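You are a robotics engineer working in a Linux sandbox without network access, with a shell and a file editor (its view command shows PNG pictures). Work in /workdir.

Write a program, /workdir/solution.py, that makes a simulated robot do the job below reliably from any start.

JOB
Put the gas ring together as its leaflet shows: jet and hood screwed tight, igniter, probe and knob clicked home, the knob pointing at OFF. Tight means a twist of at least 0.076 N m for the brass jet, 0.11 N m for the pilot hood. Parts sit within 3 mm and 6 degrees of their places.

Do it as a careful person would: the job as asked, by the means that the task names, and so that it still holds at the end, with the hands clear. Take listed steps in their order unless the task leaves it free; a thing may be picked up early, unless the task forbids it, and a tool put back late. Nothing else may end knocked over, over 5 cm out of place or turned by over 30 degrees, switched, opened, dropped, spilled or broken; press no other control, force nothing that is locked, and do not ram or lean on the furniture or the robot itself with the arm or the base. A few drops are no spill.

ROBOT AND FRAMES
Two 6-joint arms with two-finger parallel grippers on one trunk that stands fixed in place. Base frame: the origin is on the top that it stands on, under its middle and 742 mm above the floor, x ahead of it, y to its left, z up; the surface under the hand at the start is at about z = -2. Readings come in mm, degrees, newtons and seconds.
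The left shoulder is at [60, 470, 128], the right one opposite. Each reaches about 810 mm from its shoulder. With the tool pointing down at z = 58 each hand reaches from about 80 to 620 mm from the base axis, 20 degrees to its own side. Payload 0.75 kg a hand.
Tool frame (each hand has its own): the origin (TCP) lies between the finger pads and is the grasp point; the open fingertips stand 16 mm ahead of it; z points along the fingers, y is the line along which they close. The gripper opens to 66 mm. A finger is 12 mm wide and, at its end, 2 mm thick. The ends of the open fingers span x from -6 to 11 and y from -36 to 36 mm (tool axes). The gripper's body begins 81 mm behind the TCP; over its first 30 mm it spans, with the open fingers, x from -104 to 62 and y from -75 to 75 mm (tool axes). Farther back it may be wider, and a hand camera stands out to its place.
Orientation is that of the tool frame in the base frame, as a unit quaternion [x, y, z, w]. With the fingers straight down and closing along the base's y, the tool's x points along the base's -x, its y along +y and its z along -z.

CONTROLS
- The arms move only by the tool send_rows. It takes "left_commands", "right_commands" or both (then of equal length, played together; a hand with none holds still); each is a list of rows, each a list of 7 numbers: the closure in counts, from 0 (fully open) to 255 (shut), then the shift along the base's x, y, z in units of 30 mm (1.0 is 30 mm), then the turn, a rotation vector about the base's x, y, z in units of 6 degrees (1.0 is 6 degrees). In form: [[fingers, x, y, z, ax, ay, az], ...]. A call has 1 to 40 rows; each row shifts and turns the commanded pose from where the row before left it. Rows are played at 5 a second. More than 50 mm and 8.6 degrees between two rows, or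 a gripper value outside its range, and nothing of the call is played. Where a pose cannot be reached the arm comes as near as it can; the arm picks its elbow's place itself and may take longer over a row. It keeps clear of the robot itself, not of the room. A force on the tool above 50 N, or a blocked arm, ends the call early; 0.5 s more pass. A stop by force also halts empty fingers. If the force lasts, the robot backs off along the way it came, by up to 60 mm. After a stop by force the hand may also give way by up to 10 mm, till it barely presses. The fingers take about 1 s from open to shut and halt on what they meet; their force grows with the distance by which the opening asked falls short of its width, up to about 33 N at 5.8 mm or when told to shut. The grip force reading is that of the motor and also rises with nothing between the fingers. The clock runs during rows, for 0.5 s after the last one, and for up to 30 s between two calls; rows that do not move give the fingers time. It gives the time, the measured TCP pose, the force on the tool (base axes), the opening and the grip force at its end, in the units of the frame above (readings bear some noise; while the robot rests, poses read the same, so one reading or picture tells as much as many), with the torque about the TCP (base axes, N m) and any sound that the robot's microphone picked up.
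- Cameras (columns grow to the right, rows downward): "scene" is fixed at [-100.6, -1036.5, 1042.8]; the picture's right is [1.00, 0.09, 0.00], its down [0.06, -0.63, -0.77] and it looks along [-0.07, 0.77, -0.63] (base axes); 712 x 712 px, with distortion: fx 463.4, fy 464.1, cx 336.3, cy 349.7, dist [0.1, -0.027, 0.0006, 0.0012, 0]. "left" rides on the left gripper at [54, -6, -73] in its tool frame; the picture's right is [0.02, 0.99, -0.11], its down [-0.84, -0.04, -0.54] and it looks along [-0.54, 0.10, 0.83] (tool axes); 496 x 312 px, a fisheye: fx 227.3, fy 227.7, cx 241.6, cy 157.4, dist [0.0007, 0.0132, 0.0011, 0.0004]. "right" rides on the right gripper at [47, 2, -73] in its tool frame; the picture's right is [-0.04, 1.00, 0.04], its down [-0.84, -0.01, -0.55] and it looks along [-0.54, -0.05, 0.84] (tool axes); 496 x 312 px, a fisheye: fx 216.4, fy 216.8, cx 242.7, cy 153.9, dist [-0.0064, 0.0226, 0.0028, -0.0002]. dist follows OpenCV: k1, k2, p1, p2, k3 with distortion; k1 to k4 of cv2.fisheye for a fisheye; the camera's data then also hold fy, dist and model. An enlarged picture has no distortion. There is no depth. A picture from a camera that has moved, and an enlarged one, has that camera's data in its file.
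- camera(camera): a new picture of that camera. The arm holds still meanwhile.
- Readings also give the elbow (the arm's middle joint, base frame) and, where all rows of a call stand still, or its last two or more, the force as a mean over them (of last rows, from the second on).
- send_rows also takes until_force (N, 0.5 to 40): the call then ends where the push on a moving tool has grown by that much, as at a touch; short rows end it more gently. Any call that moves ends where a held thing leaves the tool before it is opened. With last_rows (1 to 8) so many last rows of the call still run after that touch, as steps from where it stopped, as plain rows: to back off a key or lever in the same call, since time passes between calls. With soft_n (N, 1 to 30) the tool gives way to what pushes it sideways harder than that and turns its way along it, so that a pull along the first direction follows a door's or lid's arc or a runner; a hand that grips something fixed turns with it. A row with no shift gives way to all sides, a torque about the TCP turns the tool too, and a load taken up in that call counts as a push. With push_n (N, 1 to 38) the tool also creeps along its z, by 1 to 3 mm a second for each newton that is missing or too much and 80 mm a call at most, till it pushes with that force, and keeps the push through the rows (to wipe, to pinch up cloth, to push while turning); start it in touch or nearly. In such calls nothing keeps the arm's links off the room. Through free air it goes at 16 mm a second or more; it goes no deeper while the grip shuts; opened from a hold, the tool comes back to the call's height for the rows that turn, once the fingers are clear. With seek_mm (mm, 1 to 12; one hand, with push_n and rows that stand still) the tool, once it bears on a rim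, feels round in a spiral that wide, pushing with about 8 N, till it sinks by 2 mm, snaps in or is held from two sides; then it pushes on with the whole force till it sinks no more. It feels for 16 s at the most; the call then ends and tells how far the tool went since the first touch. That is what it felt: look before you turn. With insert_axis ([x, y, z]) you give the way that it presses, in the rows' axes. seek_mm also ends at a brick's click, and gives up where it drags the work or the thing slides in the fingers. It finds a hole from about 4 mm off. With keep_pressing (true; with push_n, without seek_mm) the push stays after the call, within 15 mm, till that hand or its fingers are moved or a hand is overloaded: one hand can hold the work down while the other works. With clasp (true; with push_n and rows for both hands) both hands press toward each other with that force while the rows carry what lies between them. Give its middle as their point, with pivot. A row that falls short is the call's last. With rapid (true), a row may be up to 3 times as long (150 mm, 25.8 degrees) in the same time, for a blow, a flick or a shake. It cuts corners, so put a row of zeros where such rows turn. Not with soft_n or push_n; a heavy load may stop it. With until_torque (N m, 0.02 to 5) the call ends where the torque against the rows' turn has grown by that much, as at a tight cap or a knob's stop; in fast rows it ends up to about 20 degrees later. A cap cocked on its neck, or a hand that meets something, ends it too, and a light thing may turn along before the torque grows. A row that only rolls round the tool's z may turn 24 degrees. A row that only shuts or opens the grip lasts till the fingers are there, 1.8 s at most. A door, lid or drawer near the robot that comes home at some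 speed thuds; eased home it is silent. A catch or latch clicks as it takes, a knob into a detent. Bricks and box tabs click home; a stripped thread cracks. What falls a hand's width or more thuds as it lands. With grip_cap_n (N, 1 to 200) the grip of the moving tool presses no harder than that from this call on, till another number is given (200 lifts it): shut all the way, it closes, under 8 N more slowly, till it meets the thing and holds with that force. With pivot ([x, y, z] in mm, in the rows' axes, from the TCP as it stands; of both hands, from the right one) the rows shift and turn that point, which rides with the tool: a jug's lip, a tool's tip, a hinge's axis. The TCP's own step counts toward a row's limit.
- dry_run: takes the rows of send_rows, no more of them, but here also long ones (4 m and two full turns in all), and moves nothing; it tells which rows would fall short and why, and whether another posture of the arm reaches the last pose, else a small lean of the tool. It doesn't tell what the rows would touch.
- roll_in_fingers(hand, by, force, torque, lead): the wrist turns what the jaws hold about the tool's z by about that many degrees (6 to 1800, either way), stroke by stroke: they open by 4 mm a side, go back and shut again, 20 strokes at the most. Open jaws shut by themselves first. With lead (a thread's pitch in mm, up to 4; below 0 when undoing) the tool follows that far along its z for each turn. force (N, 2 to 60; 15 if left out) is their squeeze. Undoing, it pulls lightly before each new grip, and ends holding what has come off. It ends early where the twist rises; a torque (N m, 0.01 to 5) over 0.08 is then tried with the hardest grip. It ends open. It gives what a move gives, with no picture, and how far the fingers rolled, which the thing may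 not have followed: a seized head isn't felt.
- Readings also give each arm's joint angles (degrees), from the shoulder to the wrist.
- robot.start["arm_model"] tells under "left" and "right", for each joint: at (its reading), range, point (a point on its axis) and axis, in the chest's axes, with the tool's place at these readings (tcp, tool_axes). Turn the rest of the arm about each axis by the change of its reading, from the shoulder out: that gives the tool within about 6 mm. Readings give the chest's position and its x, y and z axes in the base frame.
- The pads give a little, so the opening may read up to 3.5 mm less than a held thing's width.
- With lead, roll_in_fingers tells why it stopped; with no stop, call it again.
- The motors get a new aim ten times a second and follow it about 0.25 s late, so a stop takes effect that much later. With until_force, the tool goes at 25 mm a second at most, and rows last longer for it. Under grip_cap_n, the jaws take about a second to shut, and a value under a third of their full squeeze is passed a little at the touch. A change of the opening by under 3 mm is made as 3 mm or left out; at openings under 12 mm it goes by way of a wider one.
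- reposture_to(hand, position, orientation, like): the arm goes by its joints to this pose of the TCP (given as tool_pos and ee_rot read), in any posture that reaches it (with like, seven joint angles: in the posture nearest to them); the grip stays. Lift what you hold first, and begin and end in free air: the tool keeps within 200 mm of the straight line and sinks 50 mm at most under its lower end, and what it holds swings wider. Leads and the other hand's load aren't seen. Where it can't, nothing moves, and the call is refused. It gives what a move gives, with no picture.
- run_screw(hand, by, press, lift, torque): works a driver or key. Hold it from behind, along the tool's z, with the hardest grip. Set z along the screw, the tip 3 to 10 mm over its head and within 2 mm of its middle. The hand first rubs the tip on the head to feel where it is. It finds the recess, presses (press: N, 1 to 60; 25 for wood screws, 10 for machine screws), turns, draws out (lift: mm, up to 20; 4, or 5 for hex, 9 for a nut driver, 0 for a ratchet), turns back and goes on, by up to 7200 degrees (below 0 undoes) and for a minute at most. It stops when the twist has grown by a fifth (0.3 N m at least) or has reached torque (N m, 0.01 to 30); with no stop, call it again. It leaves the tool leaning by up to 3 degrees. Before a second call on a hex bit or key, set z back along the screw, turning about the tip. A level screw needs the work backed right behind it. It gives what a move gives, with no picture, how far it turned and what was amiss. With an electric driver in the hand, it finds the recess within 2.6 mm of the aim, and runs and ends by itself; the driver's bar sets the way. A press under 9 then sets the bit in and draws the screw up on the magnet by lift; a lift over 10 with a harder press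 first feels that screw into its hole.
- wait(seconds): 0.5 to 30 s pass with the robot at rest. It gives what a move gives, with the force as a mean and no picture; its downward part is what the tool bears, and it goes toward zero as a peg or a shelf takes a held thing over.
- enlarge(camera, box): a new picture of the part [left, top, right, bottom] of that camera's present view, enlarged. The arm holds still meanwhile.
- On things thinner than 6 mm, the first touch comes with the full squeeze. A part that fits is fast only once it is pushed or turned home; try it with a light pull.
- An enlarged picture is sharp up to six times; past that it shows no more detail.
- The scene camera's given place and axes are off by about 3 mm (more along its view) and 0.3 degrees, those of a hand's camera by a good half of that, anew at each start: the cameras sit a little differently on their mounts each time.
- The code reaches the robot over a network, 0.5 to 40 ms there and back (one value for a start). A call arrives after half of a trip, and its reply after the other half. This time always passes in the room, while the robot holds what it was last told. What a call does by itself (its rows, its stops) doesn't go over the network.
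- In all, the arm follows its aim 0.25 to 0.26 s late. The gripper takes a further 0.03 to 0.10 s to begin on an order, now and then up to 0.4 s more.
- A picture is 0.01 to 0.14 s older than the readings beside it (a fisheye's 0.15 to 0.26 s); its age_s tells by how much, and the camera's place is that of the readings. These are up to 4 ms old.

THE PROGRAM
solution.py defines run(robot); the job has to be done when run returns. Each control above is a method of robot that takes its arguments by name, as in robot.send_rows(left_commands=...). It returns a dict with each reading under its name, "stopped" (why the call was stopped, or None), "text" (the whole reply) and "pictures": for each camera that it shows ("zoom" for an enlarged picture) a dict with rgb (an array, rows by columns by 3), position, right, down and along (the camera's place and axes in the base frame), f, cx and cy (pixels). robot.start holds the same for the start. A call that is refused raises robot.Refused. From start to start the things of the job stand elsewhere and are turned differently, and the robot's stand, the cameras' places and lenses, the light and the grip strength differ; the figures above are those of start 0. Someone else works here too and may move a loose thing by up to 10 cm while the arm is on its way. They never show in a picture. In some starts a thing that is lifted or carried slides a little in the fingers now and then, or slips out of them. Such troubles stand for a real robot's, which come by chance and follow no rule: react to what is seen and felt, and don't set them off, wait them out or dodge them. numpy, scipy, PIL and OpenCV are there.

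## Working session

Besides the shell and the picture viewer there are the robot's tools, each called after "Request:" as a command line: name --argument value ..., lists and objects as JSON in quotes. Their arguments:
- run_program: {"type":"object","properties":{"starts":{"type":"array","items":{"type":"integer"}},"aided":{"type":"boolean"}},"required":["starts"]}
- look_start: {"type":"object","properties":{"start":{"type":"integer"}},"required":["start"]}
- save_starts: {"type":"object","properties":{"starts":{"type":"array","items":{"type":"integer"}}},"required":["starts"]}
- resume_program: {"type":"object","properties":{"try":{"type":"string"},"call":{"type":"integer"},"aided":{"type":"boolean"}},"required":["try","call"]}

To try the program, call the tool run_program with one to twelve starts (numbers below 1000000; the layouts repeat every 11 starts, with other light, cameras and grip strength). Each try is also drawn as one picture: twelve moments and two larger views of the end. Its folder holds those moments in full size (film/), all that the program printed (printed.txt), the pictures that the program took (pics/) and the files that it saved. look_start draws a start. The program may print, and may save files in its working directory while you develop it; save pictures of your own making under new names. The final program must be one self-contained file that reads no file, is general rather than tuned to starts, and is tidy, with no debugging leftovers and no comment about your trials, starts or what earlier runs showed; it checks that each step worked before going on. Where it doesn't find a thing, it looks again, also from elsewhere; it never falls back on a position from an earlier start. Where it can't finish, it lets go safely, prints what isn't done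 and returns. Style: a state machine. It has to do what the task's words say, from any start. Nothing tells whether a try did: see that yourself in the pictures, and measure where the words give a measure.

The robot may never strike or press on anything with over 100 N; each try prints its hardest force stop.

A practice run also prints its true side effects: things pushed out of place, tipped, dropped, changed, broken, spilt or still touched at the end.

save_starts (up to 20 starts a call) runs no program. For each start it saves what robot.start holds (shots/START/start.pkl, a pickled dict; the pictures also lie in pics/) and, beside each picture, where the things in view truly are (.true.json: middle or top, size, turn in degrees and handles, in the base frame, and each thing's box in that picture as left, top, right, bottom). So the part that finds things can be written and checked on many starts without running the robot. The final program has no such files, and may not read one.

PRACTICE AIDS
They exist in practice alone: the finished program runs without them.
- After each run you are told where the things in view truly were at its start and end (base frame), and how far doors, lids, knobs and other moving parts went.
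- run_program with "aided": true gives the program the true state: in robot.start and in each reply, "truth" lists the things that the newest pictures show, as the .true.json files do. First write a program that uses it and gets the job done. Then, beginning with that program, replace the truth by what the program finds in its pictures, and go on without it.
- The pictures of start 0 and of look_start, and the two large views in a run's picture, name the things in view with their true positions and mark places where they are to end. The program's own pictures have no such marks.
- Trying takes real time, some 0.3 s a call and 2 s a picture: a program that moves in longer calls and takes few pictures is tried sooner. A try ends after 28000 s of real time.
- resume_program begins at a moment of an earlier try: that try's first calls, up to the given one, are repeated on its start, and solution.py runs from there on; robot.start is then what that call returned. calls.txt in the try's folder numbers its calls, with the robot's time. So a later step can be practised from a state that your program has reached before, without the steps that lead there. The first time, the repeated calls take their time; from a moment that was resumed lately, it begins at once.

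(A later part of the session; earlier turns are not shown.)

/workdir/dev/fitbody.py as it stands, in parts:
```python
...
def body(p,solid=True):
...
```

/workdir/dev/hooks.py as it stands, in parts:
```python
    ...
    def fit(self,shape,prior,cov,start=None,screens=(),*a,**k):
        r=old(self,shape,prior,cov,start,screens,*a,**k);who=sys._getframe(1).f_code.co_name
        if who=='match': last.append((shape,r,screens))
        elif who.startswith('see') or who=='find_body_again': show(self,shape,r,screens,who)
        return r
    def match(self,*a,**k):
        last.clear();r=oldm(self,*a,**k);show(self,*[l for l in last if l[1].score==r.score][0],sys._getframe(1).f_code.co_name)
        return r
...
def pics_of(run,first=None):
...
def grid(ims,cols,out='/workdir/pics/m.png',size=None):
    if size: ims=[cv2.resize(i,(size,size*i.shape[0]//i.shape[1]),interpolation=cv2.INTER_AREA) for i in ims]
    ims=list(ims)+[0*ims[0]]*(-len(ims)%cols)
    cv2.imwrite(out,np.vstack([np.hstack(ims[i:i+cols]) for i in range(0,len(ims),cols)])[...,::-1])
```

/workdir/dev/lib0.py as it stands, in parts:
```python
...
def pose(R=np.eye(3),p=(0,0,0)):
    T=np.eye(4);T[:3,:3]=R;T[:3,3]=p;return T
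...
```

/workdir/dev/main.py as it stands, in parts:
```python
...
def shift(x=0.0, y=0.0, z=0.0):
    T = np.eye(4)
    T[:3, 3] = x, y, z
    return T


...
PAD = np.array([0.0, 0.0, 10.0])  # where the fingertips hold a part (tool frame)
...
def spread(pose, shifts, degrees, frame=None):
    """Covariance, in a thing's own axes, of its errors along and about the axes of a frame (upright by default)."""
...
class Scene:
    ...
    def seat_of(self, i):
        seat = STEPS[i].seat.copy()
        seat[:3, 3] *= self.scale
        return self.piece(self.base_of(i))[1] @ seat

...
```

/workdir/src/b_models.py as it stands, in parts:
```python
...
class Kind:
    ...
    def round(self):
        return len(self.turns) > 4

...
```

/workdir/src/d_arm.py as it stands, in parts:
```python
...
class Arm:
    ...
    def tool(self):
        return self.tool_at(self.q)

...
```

View /workdir/pics/m.png

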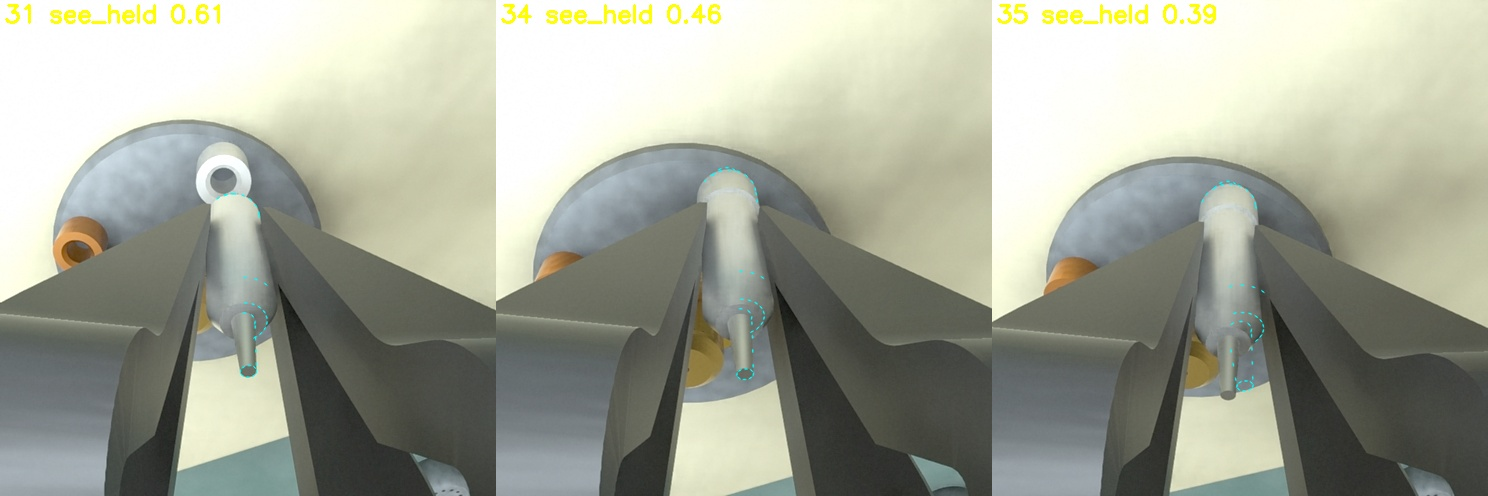

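```bash
cd /workdir && grep -n "PLAN probe" runs/025_start3/log.txt | head -3; awk '/PLAN igniter/{f=1} f' runs/025_start3/log.txt | grep -v "found\|review\|^> \|  base" | cut -c1-150 | head -120
```

```text
136:PLAN probe 2 cost 6.8 R to None False lean 0 [ 410.97 -137.85    3.3 ] [150.   -10.    -4.98]
149:PLAN probe 2 cost 0.4 L to 2 True lean 0 [150.58  -7.84  -4.3 ] [241.29 166.77  35.61]
232:PLAN probe 2 cost 0.4 L to 2 True lean 1 [243.06 170.77  31.48] [241.98 166.91  35.84]
PLAN igniter 1 cost 2.7 R to 1 True lean 20 [ 329.07 -152.95    3.51] [237.44 122.27  35.64]
#20   part 0.69 1.0 [-0.31 -0.3   0.09 -0.32  0.16  0.  ]
#21   part 0.72 1.0 [-0.06  0.07 -0.02  0.02 -0.02 -0.  ]
   at part -0.5 [-0.18 -0.02  0.47 -0.05 -0.17 -0.01] [1.3 0.5 4. ]
#22   held 0.6 10.5 [-0.16  0.03 -0.05  0.2   0.02  0.07]
#23   held 0.63 10.5 [-0.09 -0.01 -0.12  0.03 -0.2   0.01]
#24   body 0.78 [-0.4   0.39 -0.09 -0.02  0.    0.01]
   entry [ 0.38 -0.41  5.59 -0.16  0.18 -0.07] [ 6.5 15.4  1.2]
   down [ 0.06  0.24  1.81  0.55  0.09 -0.13] [ 5.2 10.5 10.4] set()
#26   held 0.62 10.5 [ 0.14 -0.1   1.02  0.09  1.09  0.04]
   SEAT igniter [1.16 0.88 1.61 0.  ]
   press [1.23 0.9  1.85 0.  ] [1.4 2.4 8.8] set()
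   press [1.19 0.7  1.78 0.  ] [ 4.6  8.6 16.1] set()
      [443 send_rows] ['heard: snap']
   press [ 0.85 -0.21  1.56  0.  ] [ 0.1  2.  12.8] {'snap'}
#27   body 0.74 [ 0.03  0.16  0.03 -0.03  0.02 -0.01]
#29   part 0.67 1.0 [ 0.17  0.14  0.75  0.13 -0.08  0.  ]
   CHECK igniter [0.22 0.75 0.15 0.  ] []
PLAN probe 2 cost 6.8 R to None False lean 0 [ 410.97 -137.85    3.3 ] [150.   -10.    -4.98]
#30   part 0.71 0.93 [-0.42  0.15 -0.51 -0.2   0.33 -0.  ]
#31   part 0.69 0.93 [-0.26 -0.39  0.41 -0.01 -0.05 -0.  ]
   at part -0.7 [-0.61  0.11  0.72  0.01 -0.21 -0.06] [2.7 1.7 3.6]
#32   held 0.64 10.5 [-0.2   0.13  0.03 -0.21  0.25  0.  ]
#33   held 0.62 10.5 [-0.   -0.03 -0.13  0.08 -0.36  0.  ]
   set [ 1.29  1.11  0.68  0.36 -0.17 -0.08] [ 2.3  6.8 12.7]
PLAN probe 2 cost 0.4 L to 2 True lean 0 [150.58  -7.84  -4.3 ] [241.29 166.77  35.61]
#34   part 0.7 0.86 [ 1.04 -0.14 -0.76 -0.44  0.32 -0.  ]
#35   part 0.69 0.86 [-0.04  0.03  0.33 -0.   -0.03 -0.  ]
   at part -2.3 [-0.36  1.44  2.28 -0.14 -0.19 -0.07] [-1.7 10.6  0.6]
#36   held 0.7 10.5 [ 0.23  0.28 -0.21  0.04  0.12 -0.  ]
#37   held 0.73 10.5 [-0.04  0.04  0.03 -0.08  0.03  0.  ]
#38   body 0.74 [ 0.13 -0.18 -0.1   0.01 -0.03  0.02]
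   entry [-0.32 -0.98  8.02  0.02 -0.09  0.15] [-0.4 -1.   5.9]
   down [-0.38 -1.48  7.38 -0.17  0.02  0.13] [ 0.4  0.6 12.8] set()
#40   held 0.71 10.5 [ 0.11 -0.04 -0.19  0.04 -0.12 -0.  ]
   SEAT probe [1.59 7.57 0.23 0.  ]
#41   held 0.73 10.5 [-0.12  0.06  0.12 -0.09 -0.06  0.  ]
#42   body 0.74 [-0.02 -0.21  0.47 -0.   -0.03  0.01]
   entry [ 0.17  0.34  7.19 -0.18  0.17 -0.16] [-4.6  7.9  2.2]
   down [-0.26 -1.03  6.55 -0.38  0.29 -0.02] [-1.9  3.3 10.9] set()
#44   held 0.72 10.5 [ 0.1  -0.06 -0.1   0.08  0.01 -0.  ]
   SEAT probe [1.17 6.54 0.55 0.  ]
#45   held 0.7 10.5 [-0.07  0.09  0.12 -0.16  0.04  0.  ]
#46   body 0.74 [-0.14  0.06 -0.08 -0.01 -0.04 -0.  ]
   entry [ 0.58 -0.51  7.59 -0.15  0.11  0.12] [0.2 0.3 4.7]
   down [ 0.01  0.07  6.59 -0.16  0.12  0.26] [-1.   1.5 11.8] set()
#48   held 0.71 10.5 [ 0.13 -0.09 -0.15  0.1   0.05 -0.  ]
   SEAT probe [1.28 6.75 0.32 0.  ]
#49   held 0.72 10.5 [-0.14  0.06  0.22 -0.09  0.02  0.  ]
#50   body 0.74 [ 0.28 -0.05  0.08 -0.   -0.04  0.01]
   entry [ 0.65 -0.03  7.42 -0.15  0.03 -0.14] [-1.5  1.6  4.5]
   down [-0.15 -1.38  5.66 -0.45  0.22 -0.03] [-1.3  1.9 19.3] set()
#52   held 0.71 10.5 [ 0.25  0.12 -0.23 -0.4   0.2   0.  ]
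   SEAT probe [1.23 5.9  0.42 0.  ]
#53   held 0.72 10.5 [-0.18 -0.05  0.07  0.14 -0.3   0.  ]
#54   body 0.74 [-0.12  0.01 -0.05  0.01 -0.04  0.02]
   entry [-0.14 -0.63  8.09 -0.47 -0.14  0.09] [ 1.3 -0.8  4.5]
   down [-0.9  -1.34  6.14 -0.76  0.04  0.04] [-2.1  2.  14.8] set()
#56   held 0.71 10.5 [-0.   -0.1  -0.03  0.19 -0.   -0.  ]
   SEAT probe [0.72 6.17 0.96 0.  ]
#57   held 0.7 10.5 [-0.05  0.06  0.05 -0.03 -0.05  0.  ]
#58   body 0.74 [-0.23 -0.07 -0.07 -0.   -0.04  0.  ]
   entry [-0.4   0.11  8.18  0.15  0.03 -0.12] [-0.6 -0.5  4.5]
   down [0.5  0.11 6.86 0.06 0.1  0.  ] [ 0.2 -0.6 15.2] set()
#60   held 0.71 10.5 [ 0.14 -0.09 -0.13  0.14  0.06 -0.  ]
   SEAT probe [1.16 7.   0.18 0.  ]
seat: the probe did not go into its seat
#61   body again 0.73 [-0.18 -0.1  -0.22  0.01  0.03  0.14]
#62   held 0.7 10.5 [ 0.04  0.01  0.05  0.07  0.01 -0.  ]
#63   body 0.79 [ 0.28 -0.11  0.11 -0.01 -0.   -0.15]
   entry [-0.87 -0.41  8.08  0.12 -0.09 -0.06] [-2.5  3.6  1.5]
   down [ 0.02  0.91  6.26  0.2  -0.17 -0.02] [ 0.7 -0.2 17.5] set()
#65   held 0.73 10.5 [-0.07 -0.05 -0.09  0.18 -0.2  -0.  ]
   SEAT probe [0.74 6.35 0.37 0.  ]
#66   held 0.72 10.5 [-0.05  0.03  0.14 -0.07  0.1   0.  ]
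#67   body 0.79 [ 0.15 -0.03  0.19 -0.01 -0.01 -0.02]
   entry [-0.03 -0.58  7.18  0.26 -0.09 -0.05] [-3.3  5.2  4.4]
   down [ 0.82  0.1   5.64  0.16 -0.19 -0.32] [-2.2  0.8 10.9] set()
#69   held 0.73 10.5 [-0.04  0.03  0.08 -0.09  0.05  0.  ]
   SEAT probe [0.96 5.55 0.29 0.  ]
   press [1.19 5.33 0.52 0.  ] [ 0.4 -0.9 21.7] set()
   press [1.   4.9  0.52 0.  ] [-2.3 -1.1 19.2] set()
   press [0.77 3.72 0.64 0.  ] [-0.6 -1.1 18.6] set()
   press [0.78 3.32 0.64 0.  ] [-0.2 -2.2 19.9] set()
   press [0.75 2.92 0.64 0.  ] [-1.4 -3.1 23.9] set()
   press [0.58 2.6  0.7  0.  ] [-1.3 -1.4 25. ] set()
   press [1.87 0.21 0.53 0.  ] [ 0.8 -3.2 26. ] set()
   press [ 2.87 -1.74  0.57  0.  ] [ 5.4 -6.2 28.3] set()
   press [ 3.43 -3.08  0.66  0.  ] [ 4.6 -7.  27.8] set()
   press [ 3.88 -4.72  0.81  0.  ] [ 5.4 -8.3 26. ] set()
PLAN probe 2 cost 0.4 L to 2 True lean 1 [243.06 170.77  31.48] [241.98 166.91  35.84]
#70   part 0.38 0.93 [10.35 -6.35  2.76 -1.33 -1.8   0.  ]
PLAN probe 2 cost 0.5 L to 2 True lean 3 [241.63 172.9   36.54] [241.98 166.91  35.84]
#71   part 0.57 0.86 [ 0.78 -4.56  1.65 -7.96 -1.26 -0.  ]
#72   part 0.66 0.79 [-1.03 -1.77  0.25 -1.91  1.37  0.  ]
   at part 0.1 [-0.69 -0.42 -0.11  0.12  0.04 -0.21] [ 1.4 -1.3  3.1]
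#73   held 0.63 10.5 [ 0.19  0.33 -0.29  0.28  0.35 -0.  ]
#74   held 0.69 10.5 [-0.12  0.02 -0.16 -0.06 -0.5  -0.  ]
#75   body 0.74 [ 1.54  1.28 -0.37  0.   -0.05  0.18]
   entry [ 0.91 -0.04  7.49 -0.26  0.08 -0.03] [ 2.  -0.8  8.5]
   down [ 0.72 -0.4   6.6  -0.36 -0.05  0.01] [-0.5  1.1 12.9] set()
#77   held 0.67 10.5 [-0.04  0.01  0.09 -0.41  0.05 -0.  ]
   SEAT probe [0.66 6.49 0.09 0.  ]
#78   held 0.7 10.5 [-0.04 -0.03 -0.05  0.09 -0.15  0.  ]
#79   body 0.74 [-0.21 -0.09  0.35 -0.   -0.04  0.01]
   entry [ 0.43 -0.21  7.56 -0.22 -0.2  -0.31] [-0.8  1.3  5.3]
   down [ 0.62 -0.74  6.74 -0.34 -0.23 -0.01] [-0.1 -1.9 12.4] set()
#81   held 0.68 10.5 [ 0.12 -0.01 -0.03 -0.03  0.22 -0.  ]
   SEAT probe [1.   6.77 0.48 0.  ]
#82   held 0.69 10.5 [-0.11  0.03  0.07 -0.01 -0.12  0.  ]
#83   body 0.74 [-0.02  0.27  0.06 -0.   -0.03  0.01]
   entry [-0.42  0.74  7.32 -0.06 -0.05  0.01] [-3.5  4.2  2.2]
   down [-0.31 -0.28  6.57 -0.19  0.04 -0.07] [-1.4  2.4  9.6] set()
#85   held 0.68 10.5 [ 0.12 -0.01 -0.14 -0.01  0.   -0.  ]
   SEAT probe [1.17 6.71 0.2  0.  ]
#86   held 0.68 10.5 [-0.08  0.01  0.11 -0.02 -0.02 -0.  ]
#87   body 0.75 [ 0.06 -0.12  0.04 -0.01 -0.03 -0.01]
   entry [ 0.29  0.35  8.07 -0.39 -0.04 -0.06] [ 1.8 -1.7  5.2]
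   down [ 0.68 -0.95  6.03 -0.82 -0.25 -0.06] [ 0.1  2.2 14. ] set()
#89   held 0.69 10.5 [ 0.08 -0.02 -0.02  0.03  0.17 -0.  ]
```

```bash
cd /workdir && python3 -c "
import sys; sys.path.insert(0,'dev')
from hooks import *
grid([cv2.imread('runs/025_start3/fit%03d.jpg'%i)[...,::-1] for i in (37,38,40,44,48,60)],3)"
```

```text
(no output)
```

View /workdir/pics/m.png

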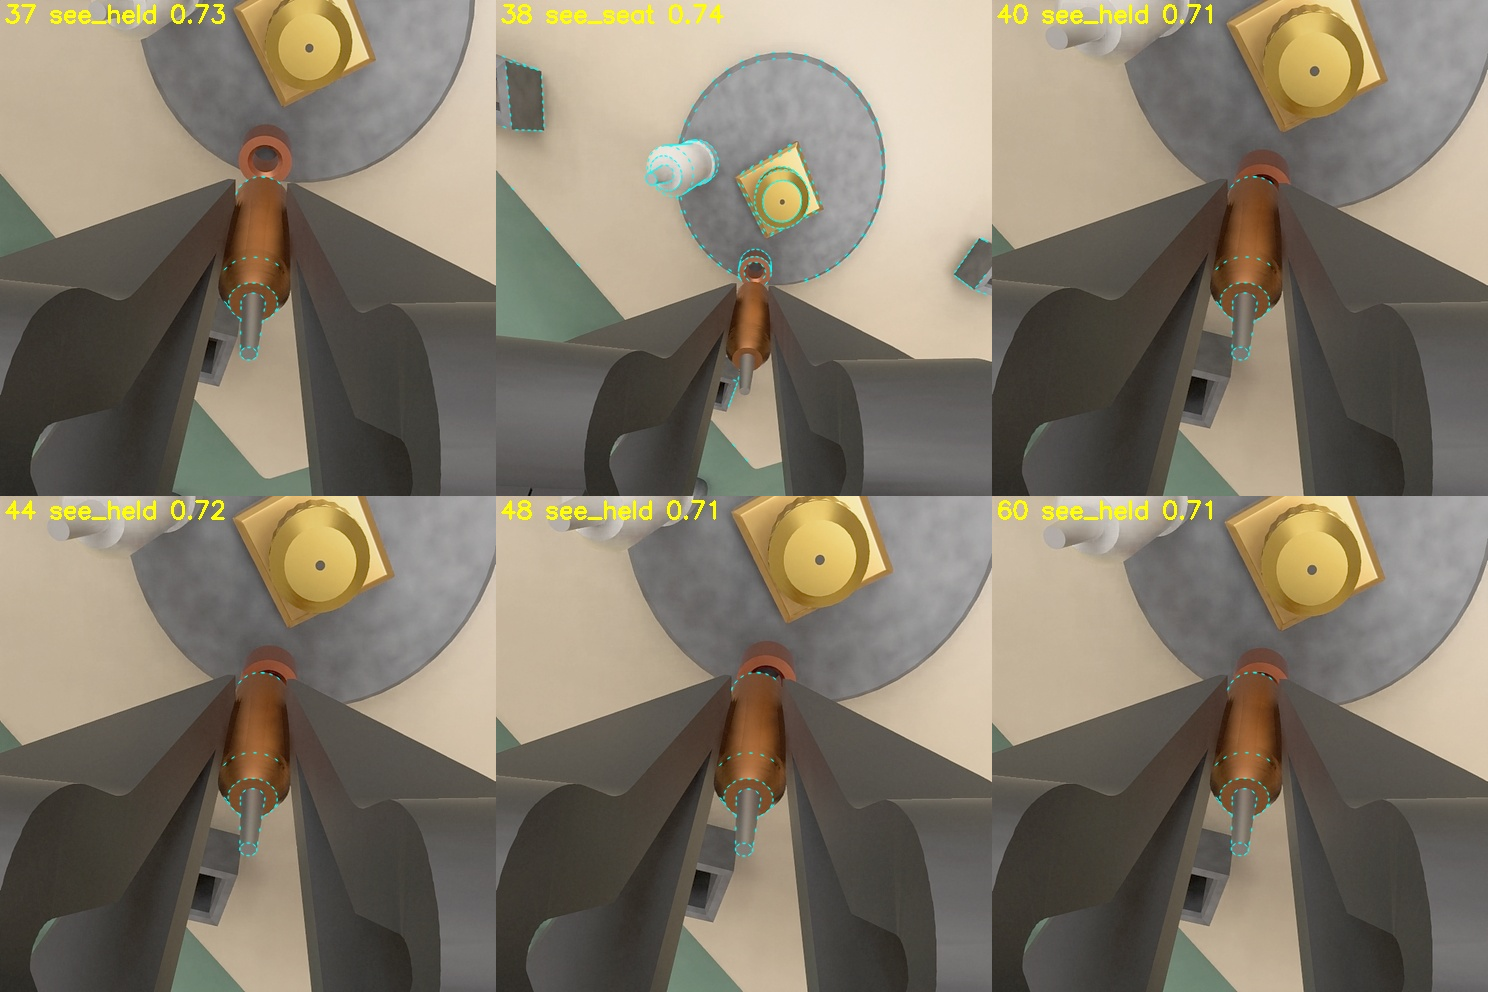

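```bash
cd /workdir && cat > dev/t.py <<'E'
import sys; sys.path.insert(0,'dev')
from hooks import *
k=0
for n,state,job,p in pics_of('025_start3'):
    if state=='seat' and job.part.kind.name=='probe' and p.f>500:
        sc=job.scene;kind=job.part.kind;arm=job.arm
        pads=p.tool@shift(*PAD)
        f=p.match(kind,np.array([p.tool@inv(job.grasp)]),8,(2,.7,1),(.6,2.5,2),pads)
        b=p.fit(sc.assembly,sc.body,spread(sc.body,(5,5,1),(.05,.05,.5)),None,[(kind.shape,f.pose)],16)
        seat=inv(sc.body)@sc.seat_of(2)
        a=(inv(p.tool)@f.pose)[:3,3];s0=(inv(p.tool)@sc.body@seat)[:3,3];s1=(inv(p.tool)@b.pose@seat)[:3,3]
        print(n,round(b.score,2),'foot',a,'by reading',a-s0,'by sight',a-s1,arm.force)
        k+=1
        if k>24: break
E
python3 dev/t.py
```

```text
939 0.74 foot [-0.02  0.27 32.46] by reading [  1.28   0.82 -25.09] by sight [  0.94   0.85 -24.74] [-0.1 -1.1  4.2]
950 0.79 foot [ 0.03  0.08 32.14] by reading [-0.3   0.85 -6.62] by sight [-0.71  0.76 -6.56] [ 0.8 -0.8 23.2]
960 0.75 foot [-0.11  0.21 32.23] by reading [ -0.05   0.87 -25.84] by sight [ -0.51   0.87 -25.42] [ 1.6 -4.4 -2.8]
970 0.76 foot [ 0.01  0.22 32.14] by reading [ 0.1   1.19 -7.  ] by sight [-0.28  1.18 -6.81] [ 0.2 -0.9 10.5]
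978 0.74 foot [-0.05  0.24 32.3 ] by reading [  1.34   1.05 -23.05] by sight [  0.76   1.09 -22.78] [ 1.1 -0.3 -6.7]
992 0.74 foot [ 0.18  0.2  32.12] by reading [ 1.09  3.34 -8.22] by sight [ 0.49  3.41 -8.07] [ 0.9 -0.1 16.3]
1000 0.74 foot [ 0.11  0.3  32.14] by reading [  2.12   2.35 -22.32] by sight [  1.54   2.3  -22.05] [-1.3 -1.1 -7.4]
1015 0.75 foot [ 0.11  0.28 32.23] by reading [-0.47 -0.29 -6.28] by sight [-0.88 -0.23 -6.36] [-2.8  6.9 12.3]
1024 0.74 foot [ 0.1   0.28 31.98] by reading [ -0.07  -1.75 -24.02] by sight [ -0.61  -1.71 -23.75] [ 0.1 -0.7 -5.7]
1035 0.78 foot [ 0.1   0.36 32.26] by reading [ 1.47  0.31 -6.77] by sight [ 1.05  0.5  -6.89] [-0.2 -1.1 10. ]
1043 0.75 foot [ 0.04  0.37 31.95] by reading [  2.17   0.1  -23.94] by sight [  1.67   0.16 -23.47] [-0.8  0.6 -7.2]
1053 0.75 foot [ 0.02  0.28 32.21] by reading [-1.63  0.39 -7.61] by sight [-1.99  0.46 -7.37] [-0.1  1.  12.8]
1068 0.76 foot [ 0.05  0.31 32.03] by reading [  0.14   2.73 -20.23] by sight [ -2.13   1.7  -20.21] [ 1.2 -1.4  3.2]
1084 0.76 foot [ 0.12  0.3  32.01] by reading [ 2.83  1.65 -6.56] by sight [ 0.66  0.67 -6.63] [-2.4  2.3 12.4]
1092 0.74 foot [ 0.16  0.38 31.87] by reading [  3.56   0.79 -23.26] by sight [  1.05  -0.34 -23.08] [-1.  -0.4 -6.3]
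1107 0.73 foot [ 0.08  0.06 32.38] by reading [ 2.22  1.8  -5.99] by sight [ 0.06  0.94 -6.07] [-1.4  2.2 22. ]
1116 0.77 foot [ 0.08  0.29 31.64] by reading [  2.47   1.78 -23.63] by sight [  0.07   0.74 -23.48] [ 0.2 -1.  -5.8]
1130 0.75 foot [ 0.04  0.2  32.02] by reading [ 3.38  2.75 -7.21] by sight [ 1.19  1.58 -7.46] [-2.7  1.8 13.6]
1138 0.75 foot [ 0.18  0.28 31.8 ] by reading [  3.92   1.35 -22.36] by sight [  1.58   0.35 -22.21] [ 0.6 -0.1 -6.8]
1152 0.76 foot [ 0.13  0.27 31.76] by reading [ 1.25  0.77 -6.72] by sight [-1.1  -0.27 -6.85] [-0.5  1.1 10. ]
1160 0.76 foot [ 0.06  0.27 31.83] by reading [  1.46  -0.49 -23.32] by sight [ -0.86  -1.52 -22.91] [-0.3 -0.2 -6.7]
1175 0.73 foot [ 0.08  0.28 32.13] by reading [ 3.    1.05 -6.15] by sight [ 0.7  -0.01 -6.25] [-0.7  0.2 12.4]
1184 0.73 foot [ 0.1  0.4 31.8] by reading [  2.77  -0.39 -22.94] by sight [  0.76  -1.31 -22.74] [ 0.5 -0.3 -5.5]
1196 0.74 foot [ 0.1   0.24 31.91] by reading [ 1.55  2.46 -7.12] by sight [-0.69  1.58 -7.24] [-1.1  1.  16.1]
1258 0.71 foot [ 0.36  0.36 31.59] by reading [  1.71  -1.54 -25.3 ] by sight [  2.32  -0.68 -25.4 ] [ 2.  -1.2  5.1]
```

```bash
cd /workdir && awk '/PLAN support/{f=1} f' runs/025_start1/log.txt | grep -v "found\|review\|^> \|  base" | cut -c1-170 | head -70
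```

```text
PLAN support 12 cost 1.4 L to 12 True lean 11 [333.45 -23.89   0.09] [  3.34 289.85  26.33]
#150   part 0.78 1.0 [ 1.29 -0.83  2.31  0.24 -1.31 -1.06]
#151   part 0.79 1.0 [ 1.39 -0.53  0.45 -0.2  -0.64 -0.04]
   at part 0.5 [-1.11  1.16 -0.5  -0.16 -0.09 -0.14] [-3.1  5.4  1.1]
#152   held 0.7 9.5 [-0.73 -0.26 -0.66  1.01  1.31 -0.19]
#153   held 0.68 9.5 [ 1.   -0.08 -0.3  -0.94  0.31  0.33]
#154   body 0.76 [-0.12 -0.05  0.01  0.   -0.    0.03]
   entry [ 0.1   0.17 17.85  0.15  0.06  0.  ] [0.9 0.6 2.2]
   down [0.24 0.27 4.81 0.1  0.11 0.29] [1.2 0.1 9.9] set()
#156   held 0.72 9.5 [-0.26  0.16  0.54  0.11  0.13  0.25]
   SEAT support [0.36 4.24 0.24 0.06]
#157   body 0.54 [-0.1  -0.09  0.31  0.02  0.01 -0.07]
#159   part 0.7 1.0 [ 2.52  0.71  1.31  0.17 -2.62  0.48]
   CHECK support [2.61 1.31 2.62 0.48] [np.float64(-1.5), np.float64(0.7)]
PLAN support 12 cost 0.1 L to 12 True lean 3 [  0.71 290.76  27.95] [  3.14 289.79  26.64]
#160   part 0.76 1.0 [ 6.76  0.18 -2.11  0.22 -4.62 -1.44]
#161   part 0.74 1.0 [-1.36  0.29 -0.73  0.12  1.23  0.51]
   at part -1.1 [-0.48 -0.28  1.08  0.32 -0.08 -0.26] [-0.3 -3.1  3.4]
#162   held 0.74 9.0 [ 0.63 -0.5  -1.05  0.83  3.09  0.14]
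#163   held 0.73 9.0 [-0.16 -0.17  0.1  -0.04 -0.21 -0.13]
#164   body 0.56 [-0.07 -0.09 -0.88  0.    0.01 -0.12]
   entry [ 0.83 -0.12 17.55 -0.45 -0.08 -0.  ] [-1.6 -1.8  2.8]
   down [-0.27  2.02 17.01 -0.02  0.09  0.03] [ 0.6 -2.1 17. ] set()
#166   held 0.77 9.0 [ 0.04  0.38 -0.07 -0.37 -0.26  0.16]
   SEAT support [ 2.94 17.08  0.4  -0.11]
#167   held 0.78 9.0 [ 0.01 -0.01 -0.05  0.08 -0.02 -0.1 ]
#168   body 0.56 [ 0.24 -0.33 -0.28  0.03  0.04 -0.11]
   entry [-0.09  0.62 17.67  0.27  0.16 -0.23] [0.5 0.  4. ]
   down [-0.22  1.96 17.03  0.59  0.28 -0.1 ] [-1.3 -1.9 21. ] set()
#170   held 0.73 9.0 [ 1.59  0.75 -1.46 -0.41  2.18 -0.09]
   SEAT support [ 5.74 18.53  2.65  0.05]
#171   held 0.76 9.0 [ 0.02 -0.56 -0.14  0.44  0.16  0.25]
#172   body 0.55 [ 0.   -0.31 -0.18  0.03  0.04 -0.05]
   entry [-0.62  0.29 17.3  -0.18  0.04 -0.15] [ 0.1 -0.4  3.2]
   down [-0.01  1.08  1.18  0.33 -0.03  0.01] [ 0.4  2.1 16. ] set()
#174   held 0.74 9.0 [ 0.05  0.36  0.04 -0.43 -0.01 -0.08]
   SEAT support [1.67 1.14 0.75 0.13]
#175   body 0.44 [ 0.07 -0.15 -0.14 -0.01  0.04 -0.05]
#177   part 0.73 1.0 [-6.22  1.66  1.3   0.98  3.4  -0.03]
   CHECK support [ 6.44  1.3   3.54 -0.03] [np.float64(-1.5), np.float64(0.7)]
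PLAN support 12 cost 0.2 L to 12 True lean 4 [  6.95 284.77  26.7 ] [  3.05 289.89  25.4 ]
#178   part 0.71 1.0 [-0.69  0.64  0.85  0.31  0.22  0.18]
#179   part 0.75 1.0 [-0.17 -1.75 -0.63 -1.1   0.15  0.11]
   at part 0.1 [ 0.13  0.15 -0.07 -0.02 -0.11 -0.04] [-1.7 -0.2  4.7]
#180   held 0.75 9.5 [-0.57 -0.09  0.06  0.25 -1.59  0.18]
#181   held 0.75 9.5 [-0.06 -0.36  0.15  0.26 -0.37 -0.09]
#182   body 0.55 [ 0.23 -0.08  0.28  0.01  0.   -0.03]
   entry [-0.73  1.01 18.09 -0.03  0.1   0.03] [ 0.7 -1.2 11.8]
   down [-0.73  1.01 18.09 -0.03  0.1   0.03] [ 0.7 -1.2 11.8] set()
#184   held 0.77 9.5 [ 0.06  0.14 -0.11  0.02  0.   -0.05]
   SEAT support [ 1.28 18.    0.12  0.08]
#185   held 0.68 9.5 [ 0.01  0.06  0.02  0.06 -0.05 -0.09]
#186   body 0.53 [ 0.16 -0.33 -0.08 -0.02  0.02  0.01]
   entry [-0.77  0.67 18.26  0.22  0.18  0.02] [ 0.4 -0.3 12.2]
   down [-0.77  0.67 18.26  0.22  0.18  0.02] [ 0.4 -0.3 12.2] set()
#188   held 0.77 9.5 [-0.01  0.06  0.02 -0.12  0.12  0.07]
   SEAT support [ 1.37 18.23  0.45 -0.05]
#189   held 0.74 9.5 [ 0.27  0.05  1.05  0.06  0.81 -0.06]
#190   body 0.53 [ 0.18 -0.11  0.05  0.   -0.02 -0.05]
   entry [-0.3   0.24 17.27  0.15  0.02 -0.  ] [-1.1  0.8  3.4]
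   down [-1.13  1.09 16.6   0.37  0.11  0.01] [ 0.5 -1.6 14.6] set()
#192   held 0.78 9.5 [-0.02  0.4   0.06 -0.29 -0.3  -0.16]
   SEAT support [ 2.34 16.54  0.72  0.17]
#193   held 0.72 9.5 [ 0.05 -0.31 -0.1   0.19  0.02  0.11]
#194   body 0.55 [ 0.17 -0.27 -0.09  0.    0.02 -0.05]
   entry [-0.11  0.43 17.29  0.18  0.05 -0.19] [-1.2 -0.4  3.9]
   down [-1.34  1.94 16.91  0.47  0.28 -0.18] [-0.7 -0.3 18.4] set()
#196   held 0.76 9.5 [-0.45  0.38  0.77 -0.03  0.26 -0.33]
   SEAT support [ 3.32 16.13  0.74  0.15]
#197   held 0.78 9.5 [ 0.43 -0.3  -0.72  0.02 -0.82  0.23]
```

```bash
cd /workdir && cat > tools/f.py <<'E'
import sys; sys.path.insert(0,'/workdir/dev')
import cv2,numpy as np
a=sys.argv[1:];ims=[cv2.imread('/workdir/runs/%s/fit%03d.jpg'%(a[0],int(i))) for i in a[1:]]
s=496 if len(ims)<4 else 400;c=min(len(ims),3 if len(ims) in(5,6,9) else 4)
ims=[cv2.resize(i,(s,s),interpolation=cv2.INTER_AREA) for i in ims];ims+=[0*ims[0]]*(-len(ims)%c)
cv2.imwrite('/workdir/pics/m.png',np.vstack([np.hstack(ims[i:i+c]) for i in range(0,len(ims),c)]))
E
python3 tools/f.py 025_start1 163 164 166 175 177 192
```

```text
(no output)
```

View /workdir/pics/m.png

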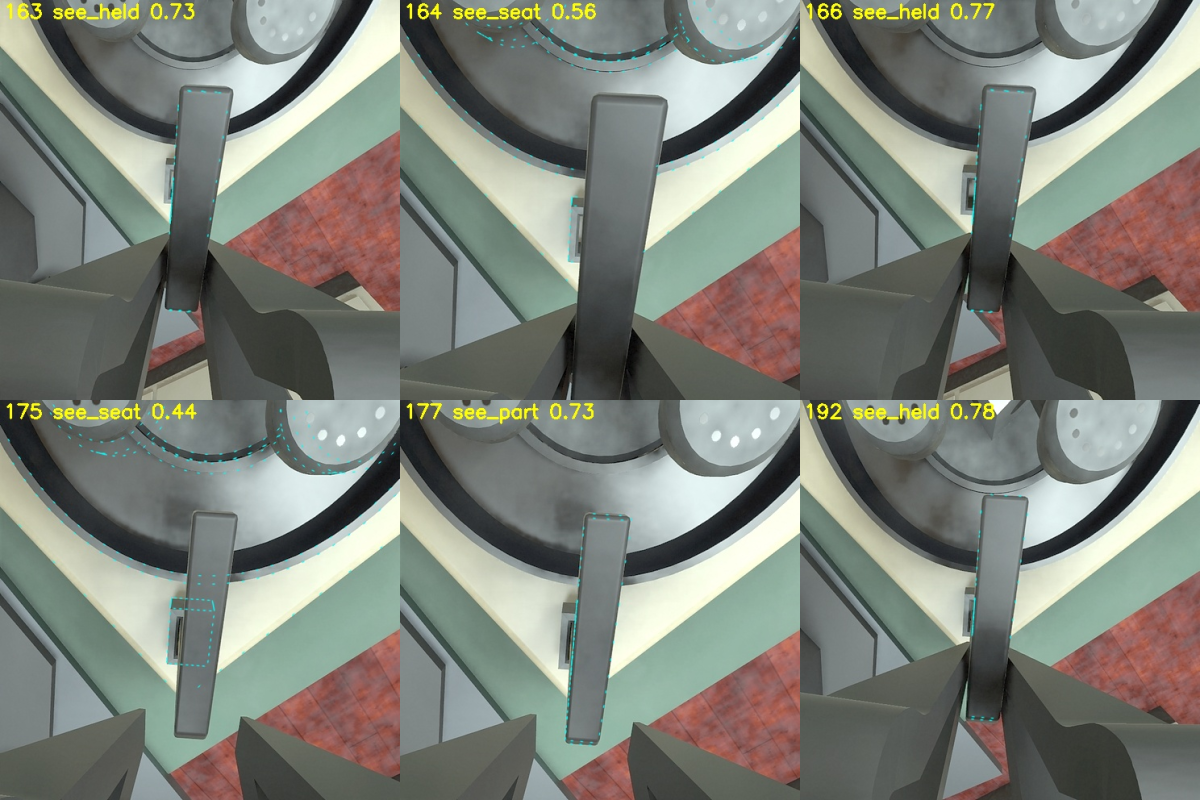

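```bash
cd /workdir && awk '/PLAN collar/{f=1} /PLAN support/{f=0} f' runs/025_start1/log.txt | grep -v "found\|review\|^> \|   part\|held\|at part" | cut -c1-150 | sed 's/np.float64//g'; python3 tools/f.py 025_start1 147 154 175
```

```text
PLAN collar 3 cost 2.5 L to 3 True lean 10 [418.9  590.83  -6.25] [ 86.33 226.1   32.23]
#52   body 0.77 [ 0.17 -0.3  -0.04  0.01 -0.02  0.03]
#53   base 0.8 [-0.    0.01 -0.04 -0.   -0.01  0.02]
   entry [-0.67  0.52  8.62  0.09  0.07  0.17] [ 0.7 -0.1  4.9]
   down [ 0.09  0.63  0.65  0.03 -0.59 -0.19] [ 0.2  1.5 11.1] set()
   SEAT collar [ 0.64  0.59  0.43 -0.15]
#55   body 0.61 [ 0.03  0.17  0.51  0.02 -0.05 -0.04]
#56   base 0.6 [-0.01  0.   -0.12 -0.   -0.02 -0.01]
   CHECK collar [ 0.21  0.35  0.03 -0.04] []
PLAN dish 4 cost 0.0 L to 4 True lean 0 [232.42 559.24  -6.93] [ 86.53 226.01  26.55]
#64   body 0.75 [-0.19 -0.42  0.05  0.01 -0.   -0.06]
#65   base 0.72 [ 0.05  0.08 -0.01 -0.01 -0.01  0.03]
   entry [ 0.31  0.46  6.41 -0.18 -0.04 -0.2 ] [ 0.3 -2.3  2.8]
   down [ 0.27  0.06 -0.12 -0.17  0.12 -0.14] [-0.1  0.   2.8] set()
   SEAT dish [0.76 0.65 0.21 0.  ]
#69   body 0.69 [ 0.22 -0.35 -0.16  0.08 -0.01  0.07]
#70   base 0.67 [ 0.01  0.13 -0.07  0.01 -0.05 -0.07]
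   CHECK dish [ 0.51 -0.09  0.21  0.  ] [(-0.0)]
PLAN cross 5 cost 0.5 L to 5 True lean 2 [525.37 567.58  -5.01] [ 86.69 225.46  65.4 ]
#76   body 0.73 [-0.02  0.37 -0.14  0.06 -0.06  0.07]
#77   base 0.6 [-0.41 -0.47 -0.   -0.02  0.   -1.47]
   entry [-0.74 -0.38  6.35 -0.07  0.15 -0.12] [ 0.4 -0.1  1. ]
   down [ 0.41 -0.26  0.35 -0.03  0.16 -0.04] [0.2 0.7 9.6] set()
   SEAT cross [ 0.43  0.22  0.34 -0.03]
#79   body 0.57 [-0.05 -0.09 -0.19  0.05 -0.06  0.01]
#80   base 0.34 [ 0.59 -0.05  0.01 -0.    0.01 -1.03]
   CHECK cross [ 0.43 -0.11  0.18  0.2 ] [(-1.5)]
PLAN head 9 cost 3.0 L to 9 True lean 0 [256.4  -27.31  -7.44] [ 90.53 184.98  82.69]
#86   body 0.65 [ 0.    0.1  -0.1  -0.1  -0.19 -0.01]
#87   base 0.59 [-0.41  0.15 -0.09 -0.04 -0.05  0.01]
   entry [-0.32 -0.01  7.84 -0.18 -0.15  0.02] [-0.7 -1.7  3.4]
   down [ 0.23 -0.24  0.26 -0.22 -0.22  0.12] [ 0.  -0.7  4.6] set()
   SEAT head [0.4  0.34 0.4  0.  ]
#89   body 0.64 [-0.1  -0.07  0.3  -0.09 -0.06 -0.12]
#90   base 0.55 [-0.04  0.11 -0.09 -0.05 -0.03  0.07]
   CHECK head [ 0.58 -0.45  0.57  0.  ] [(-1.5), (0.3)]
PLAN head 8 cost 0.4 L to 8 True lean 1 [341.89 239.79  -7.4 ] [ 45.42 221.18  82.72]
#96   body 0.73 [-0.03 -0.19  0.27  0.11  0.07  0.07]
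#97   base 0.66 [ 0.31 -0.18  0.   -0.   -0.01 -0.06]
   entry [-0.45  0.    9.05  0.03  0.02  0.07] [ 1.6 -0.3  4.4]
   down [ 0.11 -0.24 -0.54 -0.04 -0.07  0.2 ] [ 0.  -2.1  7. ] set()
   SEAT head [ 0.76 -0.2   0.86  0.  ]
#99   body 0.63 [ 0.31  0.1  -0.3  -0.01 -0.    0.  ]
#100   base 0.44 [ 0.05  0.18 -0.08 -0.01  0.    0.15]
   CHECK head [ 0.18 -0.26  0.39  0.  ] [(-1.5), (0.4)]
PLAN head 7 cost 0.4 L to 7 True lean 1 [447.26 381.56  -7.53] [ 81.93 265.66  82.61]
#106   body 0.73 [-0.09 -0.16  0.12  0.07 -0.11  0.03]
#107   base 0.57 [-0.38 -0.14 -0.02 -0.   -0.01 -0.29]
   entry [-0.37  0.09  9.39  0.33 -0.28  0.03] [-1.  -0.7  3. ]
   down [ 1.25  0.15  0.04 -0.07 -0.19  0.16] [ 1.5 -0.2 11.2] set()
   SEAT head [ 1.69 -0.25  0.74  0.  ]
#109   body 0.66 [-0.24  0.04  0.18  0.06  0.02  0.05]
#110   base 0.48 [ 0.05 -0.71  0.02  0.03 -0.    0.84]
   CHECK head [ 0.68 -0.7   0.21  0.  ] [(-1.5), (0.9)]
PLAN head 6 cost 0.4 L to 6 True lean 1 [365.22 305.42  -7.73] [125.93 229.21  82.91]
#116   body 0.7 [-0.01  0.18 -0.1  -0.11 -0.   -0.05]
#117   base 0.57 [-0.09  0.2  -0.01 -0.    0.01 -0.04]
   entry [ 0.33  0.3   9.42 -0.08  0.17  0.07] [ 1.1 -1.2  3.8]
   down [ 0.93 -0.02  0.19 -0.01 -0.13  0.08] [-0.3  0.1  4.6] set()
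   SEAT head [ 1.39 -0.06  0.93  0.  ]
#119   body 0.64 [-0.01  0.02 -0.01 -0.13 -0.09 -0.03]
#120   base 0.41 [-0.33  0.23  0.    0.   -0.01 -0.04]
   CHECK head [ 0.83 -0.33  0.3   0.  ] [(-1.5), (0.8)]
PLAN hood 10 cost 0.4 L to 10 True lean 1 [394.35 400.67  -7.54] [ 85.23 224.96 103.38]
#126   body 0.7 [ 0.03 -0.1  -0.08 -0.15  0.1  -0.06]
#127   base 0.42 [-0.88 -0.64  0.01  0.01  0.01 -0.18]
   entry [ 0.22  0.11  6.29 -0.18 -0.06 -0.15] [-0.2 -1.8  4.1]
   down [ 0.38 -0.73 -0.75 -0.32  0.4   0.11] [ 0.6  1.2 10.8] set()
   SEAT hood [ 1.12 -0.81  0.68  0.  ]
   stroke [ 7  4  8  9  4  8  6  6  1  7 -1  7  6  4  1  6  8  7  6] [ 0.8  -2.94  0.59  0.  ] [1.6 5.9 7.7]
PLAN hood 10 cost 0.8 L to 10 True lean 1 [ 85.18 224.49 100.37] [ 84.47 224.13 103.31]
   stroke [3 1 7 1 6 5 2 2 1 1 5 3 4 1 5 7 6 7 8] [ 2.55 -2.23  0.29  0.  ] [0.  3.5 2.5]
PLAN hood 10 cost 0.8 L to 10 True lean 0 [ 86.8  225.18 101.08] [ 84.47 224.13 103.31]
   stroke [8 5 7 6 5 6 2 3 8 6 9 2 3 0 0 5 3 1 4] [ 2.78 -3.24  0.97  0.  ] [-0.5 -4.5  2.5]
PLAN hood 10 cost 0.8 L to 10 True lean 1 [ 86.45 226.08 100.07] [ 84.47 224.13 103.31]
   stroke [ 4  3  4  7  8  7  9  4  4  2 -2  1  2  2  5  5  6  6  7] [ 2.8  -3.78  0.4   0.  ] [ 1.8 -1.6  0. ]
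PLAN hood 10 cost 0.8 L to 10 True lean 0 [ 86.12 226.4   99.53] [ 84.47 224.13 103.31]
   stiff -123 [0.05 0.17] 19 [ 2.82 -4.13  0.43  0.  ] [ 0.5 -2.1  4.7]
   stiff -118 [0.05 0.18] 19 [ 2.65 -4.01  0.37  0.  ] [ 1.1 -1.9  5.3]
   stiff -115 [0.05 0.22] 22 [ 2.62 -4.03  0.42  0.  ] [ 0.6 -2.4  5.1]
   tight? [0.22 0.23 0.16]
   stiff -110 [0.05 0.25] 25 [ 2.59 -4.    0.41  0.  ] [ 0.6 -3.7  5.4]
   tight? [0.25 0.24 0.27]
#141   body 0.52 [-0.11 -0.24 -0.01 -0.03  0.03  0.01]
#142   base 0.29 [ 0.4   0.73  0.02 -0.    0.   -1.39]
   CHECK hood [ 2.54 -3.93  0.13  0.  ] [(-1.5), (0.7)]
PLAN hood 10 cost 0.8 L to 10 True lean 0 [ 86.16 225.7   99.36] [ 84.38 223.88 103.29]
   stiff -138 [0.05 0.28] 19 [ 2.11 -4.23  0.28  0.  ] [ 1.  -3.   4.4]
   tight? [0.28 0.19 0.23]
#147   body 0.55 [ 0.31  0.1   0.03 -0.07 -0.03  0.03]
#148   base 0.3 [ 0.86  0.45  0.01 -0.01 -0.   -2.26]
   CHECK hood [ 2.2  -3.3   0.54  0.  ] [(-1.5), (0.7)]
```

View /workdir/pics/m.png

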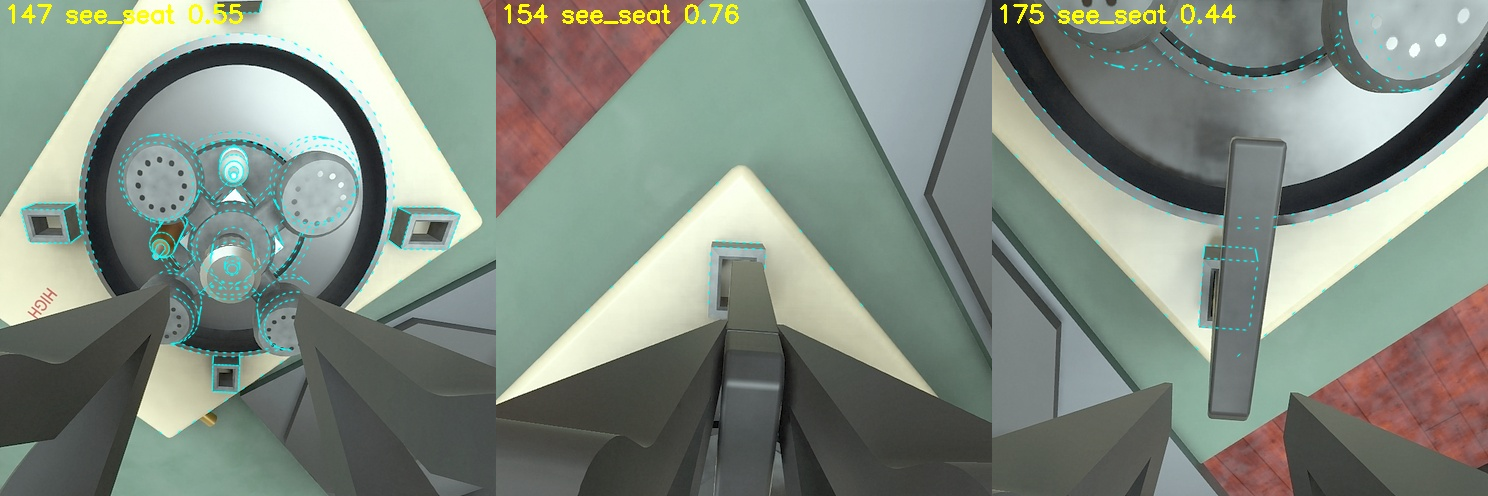

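```bash
cd /workdir && tail -c 1800 runs/025_start1/printed.txt; ls runs/025_start1 | grep -v "state\|fit"; awk '/PLAN support/{f=1} f' runs/025_start13/log.txt | grep -v "found\|review\|^> \|  base\|  part\|held\|at part\|  body " | cut -c1-170 | sed 's/np.float64//g' | head -60
```

```text
      [1603 send_rows] ['stops so far: 1']
Not done: support, support, support, support, knob.

calls.txt
film
film.png
log.txt
pics
printed.txt
rec.pkl
solution.py
stock122.pkl
stock180.pkl
PLAN support 11 cost 5.3 R to 11 True lean 31 [ 332.43 -160.27   -4.01] [184.92 141.25  21.83]
   entry [-0.68  0.34 15.9   0.23  0.38 -0.  ] [3.  7.6 2.6]
   down [-0.09  1.09 -0.48  0.54  0.56 -0.11] [ 5.8 12.8  2.6] set()
   SEAT support [ 3.18  1.19  1.57 -0.15]
   CHECK support [0.58 3.71 3.25 0.05] [(-1.6), (2.9)]
PLAN support 11 cost 0.1 L to 11 True lean 3 [184.08 139.89  24.88] [184.51 140.28  21.17]
   entry [-0.5   0.14 19.32 -0.09  0.19 -0.15] [ 1.3 -3.4 14.1]
   down [-0.5   0.14 19.32 -0.09  0.19 -0.15] [ 1.3 -3.4 14.1] set()
   SEAT support [ 1.84 18.8   1.25  0.2 ]
   entry [-0.38  0.21 16.21  0.04  0.35  0.09] [-0.4  4.5 -0.5]
   down [ 0.15  0.44  0.77 -0.03 -0.06  0.1 ] [-0.4 -0.6 13.8] set()
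   SEAT support [ 2.69  2.44  1.2  -0.16]
   CHECK support [ 5.49  4.21  3.65 -0.51] [(-1.6), (2.9)]
PLAN support 11 cost 0.2 L to 11 True lean 4 [179.88 143.32  25.71] [184.46 140.31  21.5 ]
   entry [-1.13  0.41 26.68  0.35  1.09  0.04] [ 2.1 -5.6 10.5]
   down [-1.13  0.41 26.68  0.35  1.09  0.04] [ 2.1 -5.6 10.5] set()
   SEAT support [ 4.27 30.58  4.7  -0.76]
   entry [ 0.16  0.54 16.5   0.18  0.28 -0.04] [-2.2  2.9  3.9]
   down [ 0.17  0.54 14.11  0.18  0.28 -0.04] [-2.3  2.1 12.7] set()
   SEAT support [ 2.31 13.55  0.97 -0.27]
   entry [-1.24  1.78 31.07  0.34  1.38  0.33] [ 0.6 -3.1 13.7]
   down [-1.24  1.78 31.07  0.34  1.38  0.33] [ 0.6 -3.1 13.7] set()
   SEAT support [ 1.13 27.72  3.5  -0.03]
   entry [-3.34  1.17 26.84  0.1   0.77  0.09] [-0.1  0.2 16.6]
   down [-3.34  1.17 26.84  0.1   0.77  0.09] [-0.1  0.2 16.6] set()
   SEAT support [ 9.36 32.29 12.64  0.54]
   entry [ 3.13  3.29 29.49  0.7  -0.05  0.28] [-4.6  2.2 13.1]
   down [ 3.13  3.29 29.49  0.7  -0.05  0.28] [-4.6  2.2 13.1] set()
   SEAT support [ 1.45 25.86  1.07  0.81]
   entry [-2.3  -0.63 15.5  -0.01  0.65  0.12] [  9.7 -14.3   5. ]
   down [-2.2   0.87  8.46  0.35  0.95  0.1 ] [ 8.3 -7.6 16.9] set()
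   SEAT support [ 4.61 15.39 12.   -0.29]
seat: the support did not go into its seat
   entry [ 0.3   0.74 17.36  0.21  0.06 -0.05] [0.5 1.5 1.5]
   down [-3.98  0.9   4.74  0.3   1.01  0.1 ] [ 0.3 -0.9 10.4] set()
   SEAT support [ 5.61  3.95  2.22 -0.03]
   entry [-0.55  0.33 17.29  0.15  0.6  -0.11] [ 6.8 -6.6  7.5]
   down [-1.07  0.62 14.89  0.08  0.44 -0.2 ] [  8.8 -10.2  11.4] set()
   SEAT support [ 2.1  13.08  1.51 -0.12]
   entry [-1.06 -1.53 16.9  -0.13  0.06  0.06] [0.4 0.3 2.7]
   down [-6.35  0.93  9.14  0.07  1.43 -0.15] [ 1.  -3.9 16.3] set()
   SEAT support [ 2.73 13.12  8.96  0.87]
   entry [-0.07 -0.2  17.32  0.14  0.17 -0.24] [ 0.3 -0.2  2.9]
   down [1.33 1.74 2.11 0.4  0.29 0.09] [-7.9  7.4 15.2] set()
   SEAT support [ 2.47 -0.86  4.87 -0.28]
PLAN support 11 cost 5.5 R to 12 False lean 1 [ 426.19 -158.94   -3.57] [176.92  -1.7   21.64]
   entry [-0.8   0.13 16.78 -0.21 -0.27 -0.06] [0.9 1.6 2.9]
   down [ 1.06 -0.62  0.37 -0.1   0.06  0.13] [ 0.7  5.5 14.3] set()
   SEAT support [2.84 1.71 0.55 0.4 ]
PLAN support 11 cost 0.0 L to 11 True lean 1 [174.    -2.54  23.6 ] [184.54 140.52  21.99]
   entry [-0.74 -0.05 19.85  0.01  0.61 -0.33] [-0.4  0.4 10.1]
   down [-0.74 -0.05 19.85  0.01  0.61 -0.33] [-0.4  0.4 10.1] set()
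   SEAT support [ 2.94 18.89  1.32 -0.63]
   entry [ 0.96 -0.08 17.06  0.06 -0.24  0.12] [ 0.1 -0.5  4.1]
   down [0.3  1.18 6.14 0.15 0.06 0.02] [-2.3  2.7  9.7] set()
   SEAT support [ 4.2   6.13  2.28 -0.48]
   entry [-1.58  0.91 19.35 -0.03  0.56  0.13] [-0.3 -0.5 13.3]
   down [-1.58  0.91 19.35 -0.03  0.56  0.13] [-0.3 -0.5 13.3] set()
   SEAT support [ 5.68 18.03  1.43  0.04]
   entry [ 0.46  0.24 16.93  0.22 -0.07  0.05] [-1.5 -0.8  2.1]
```

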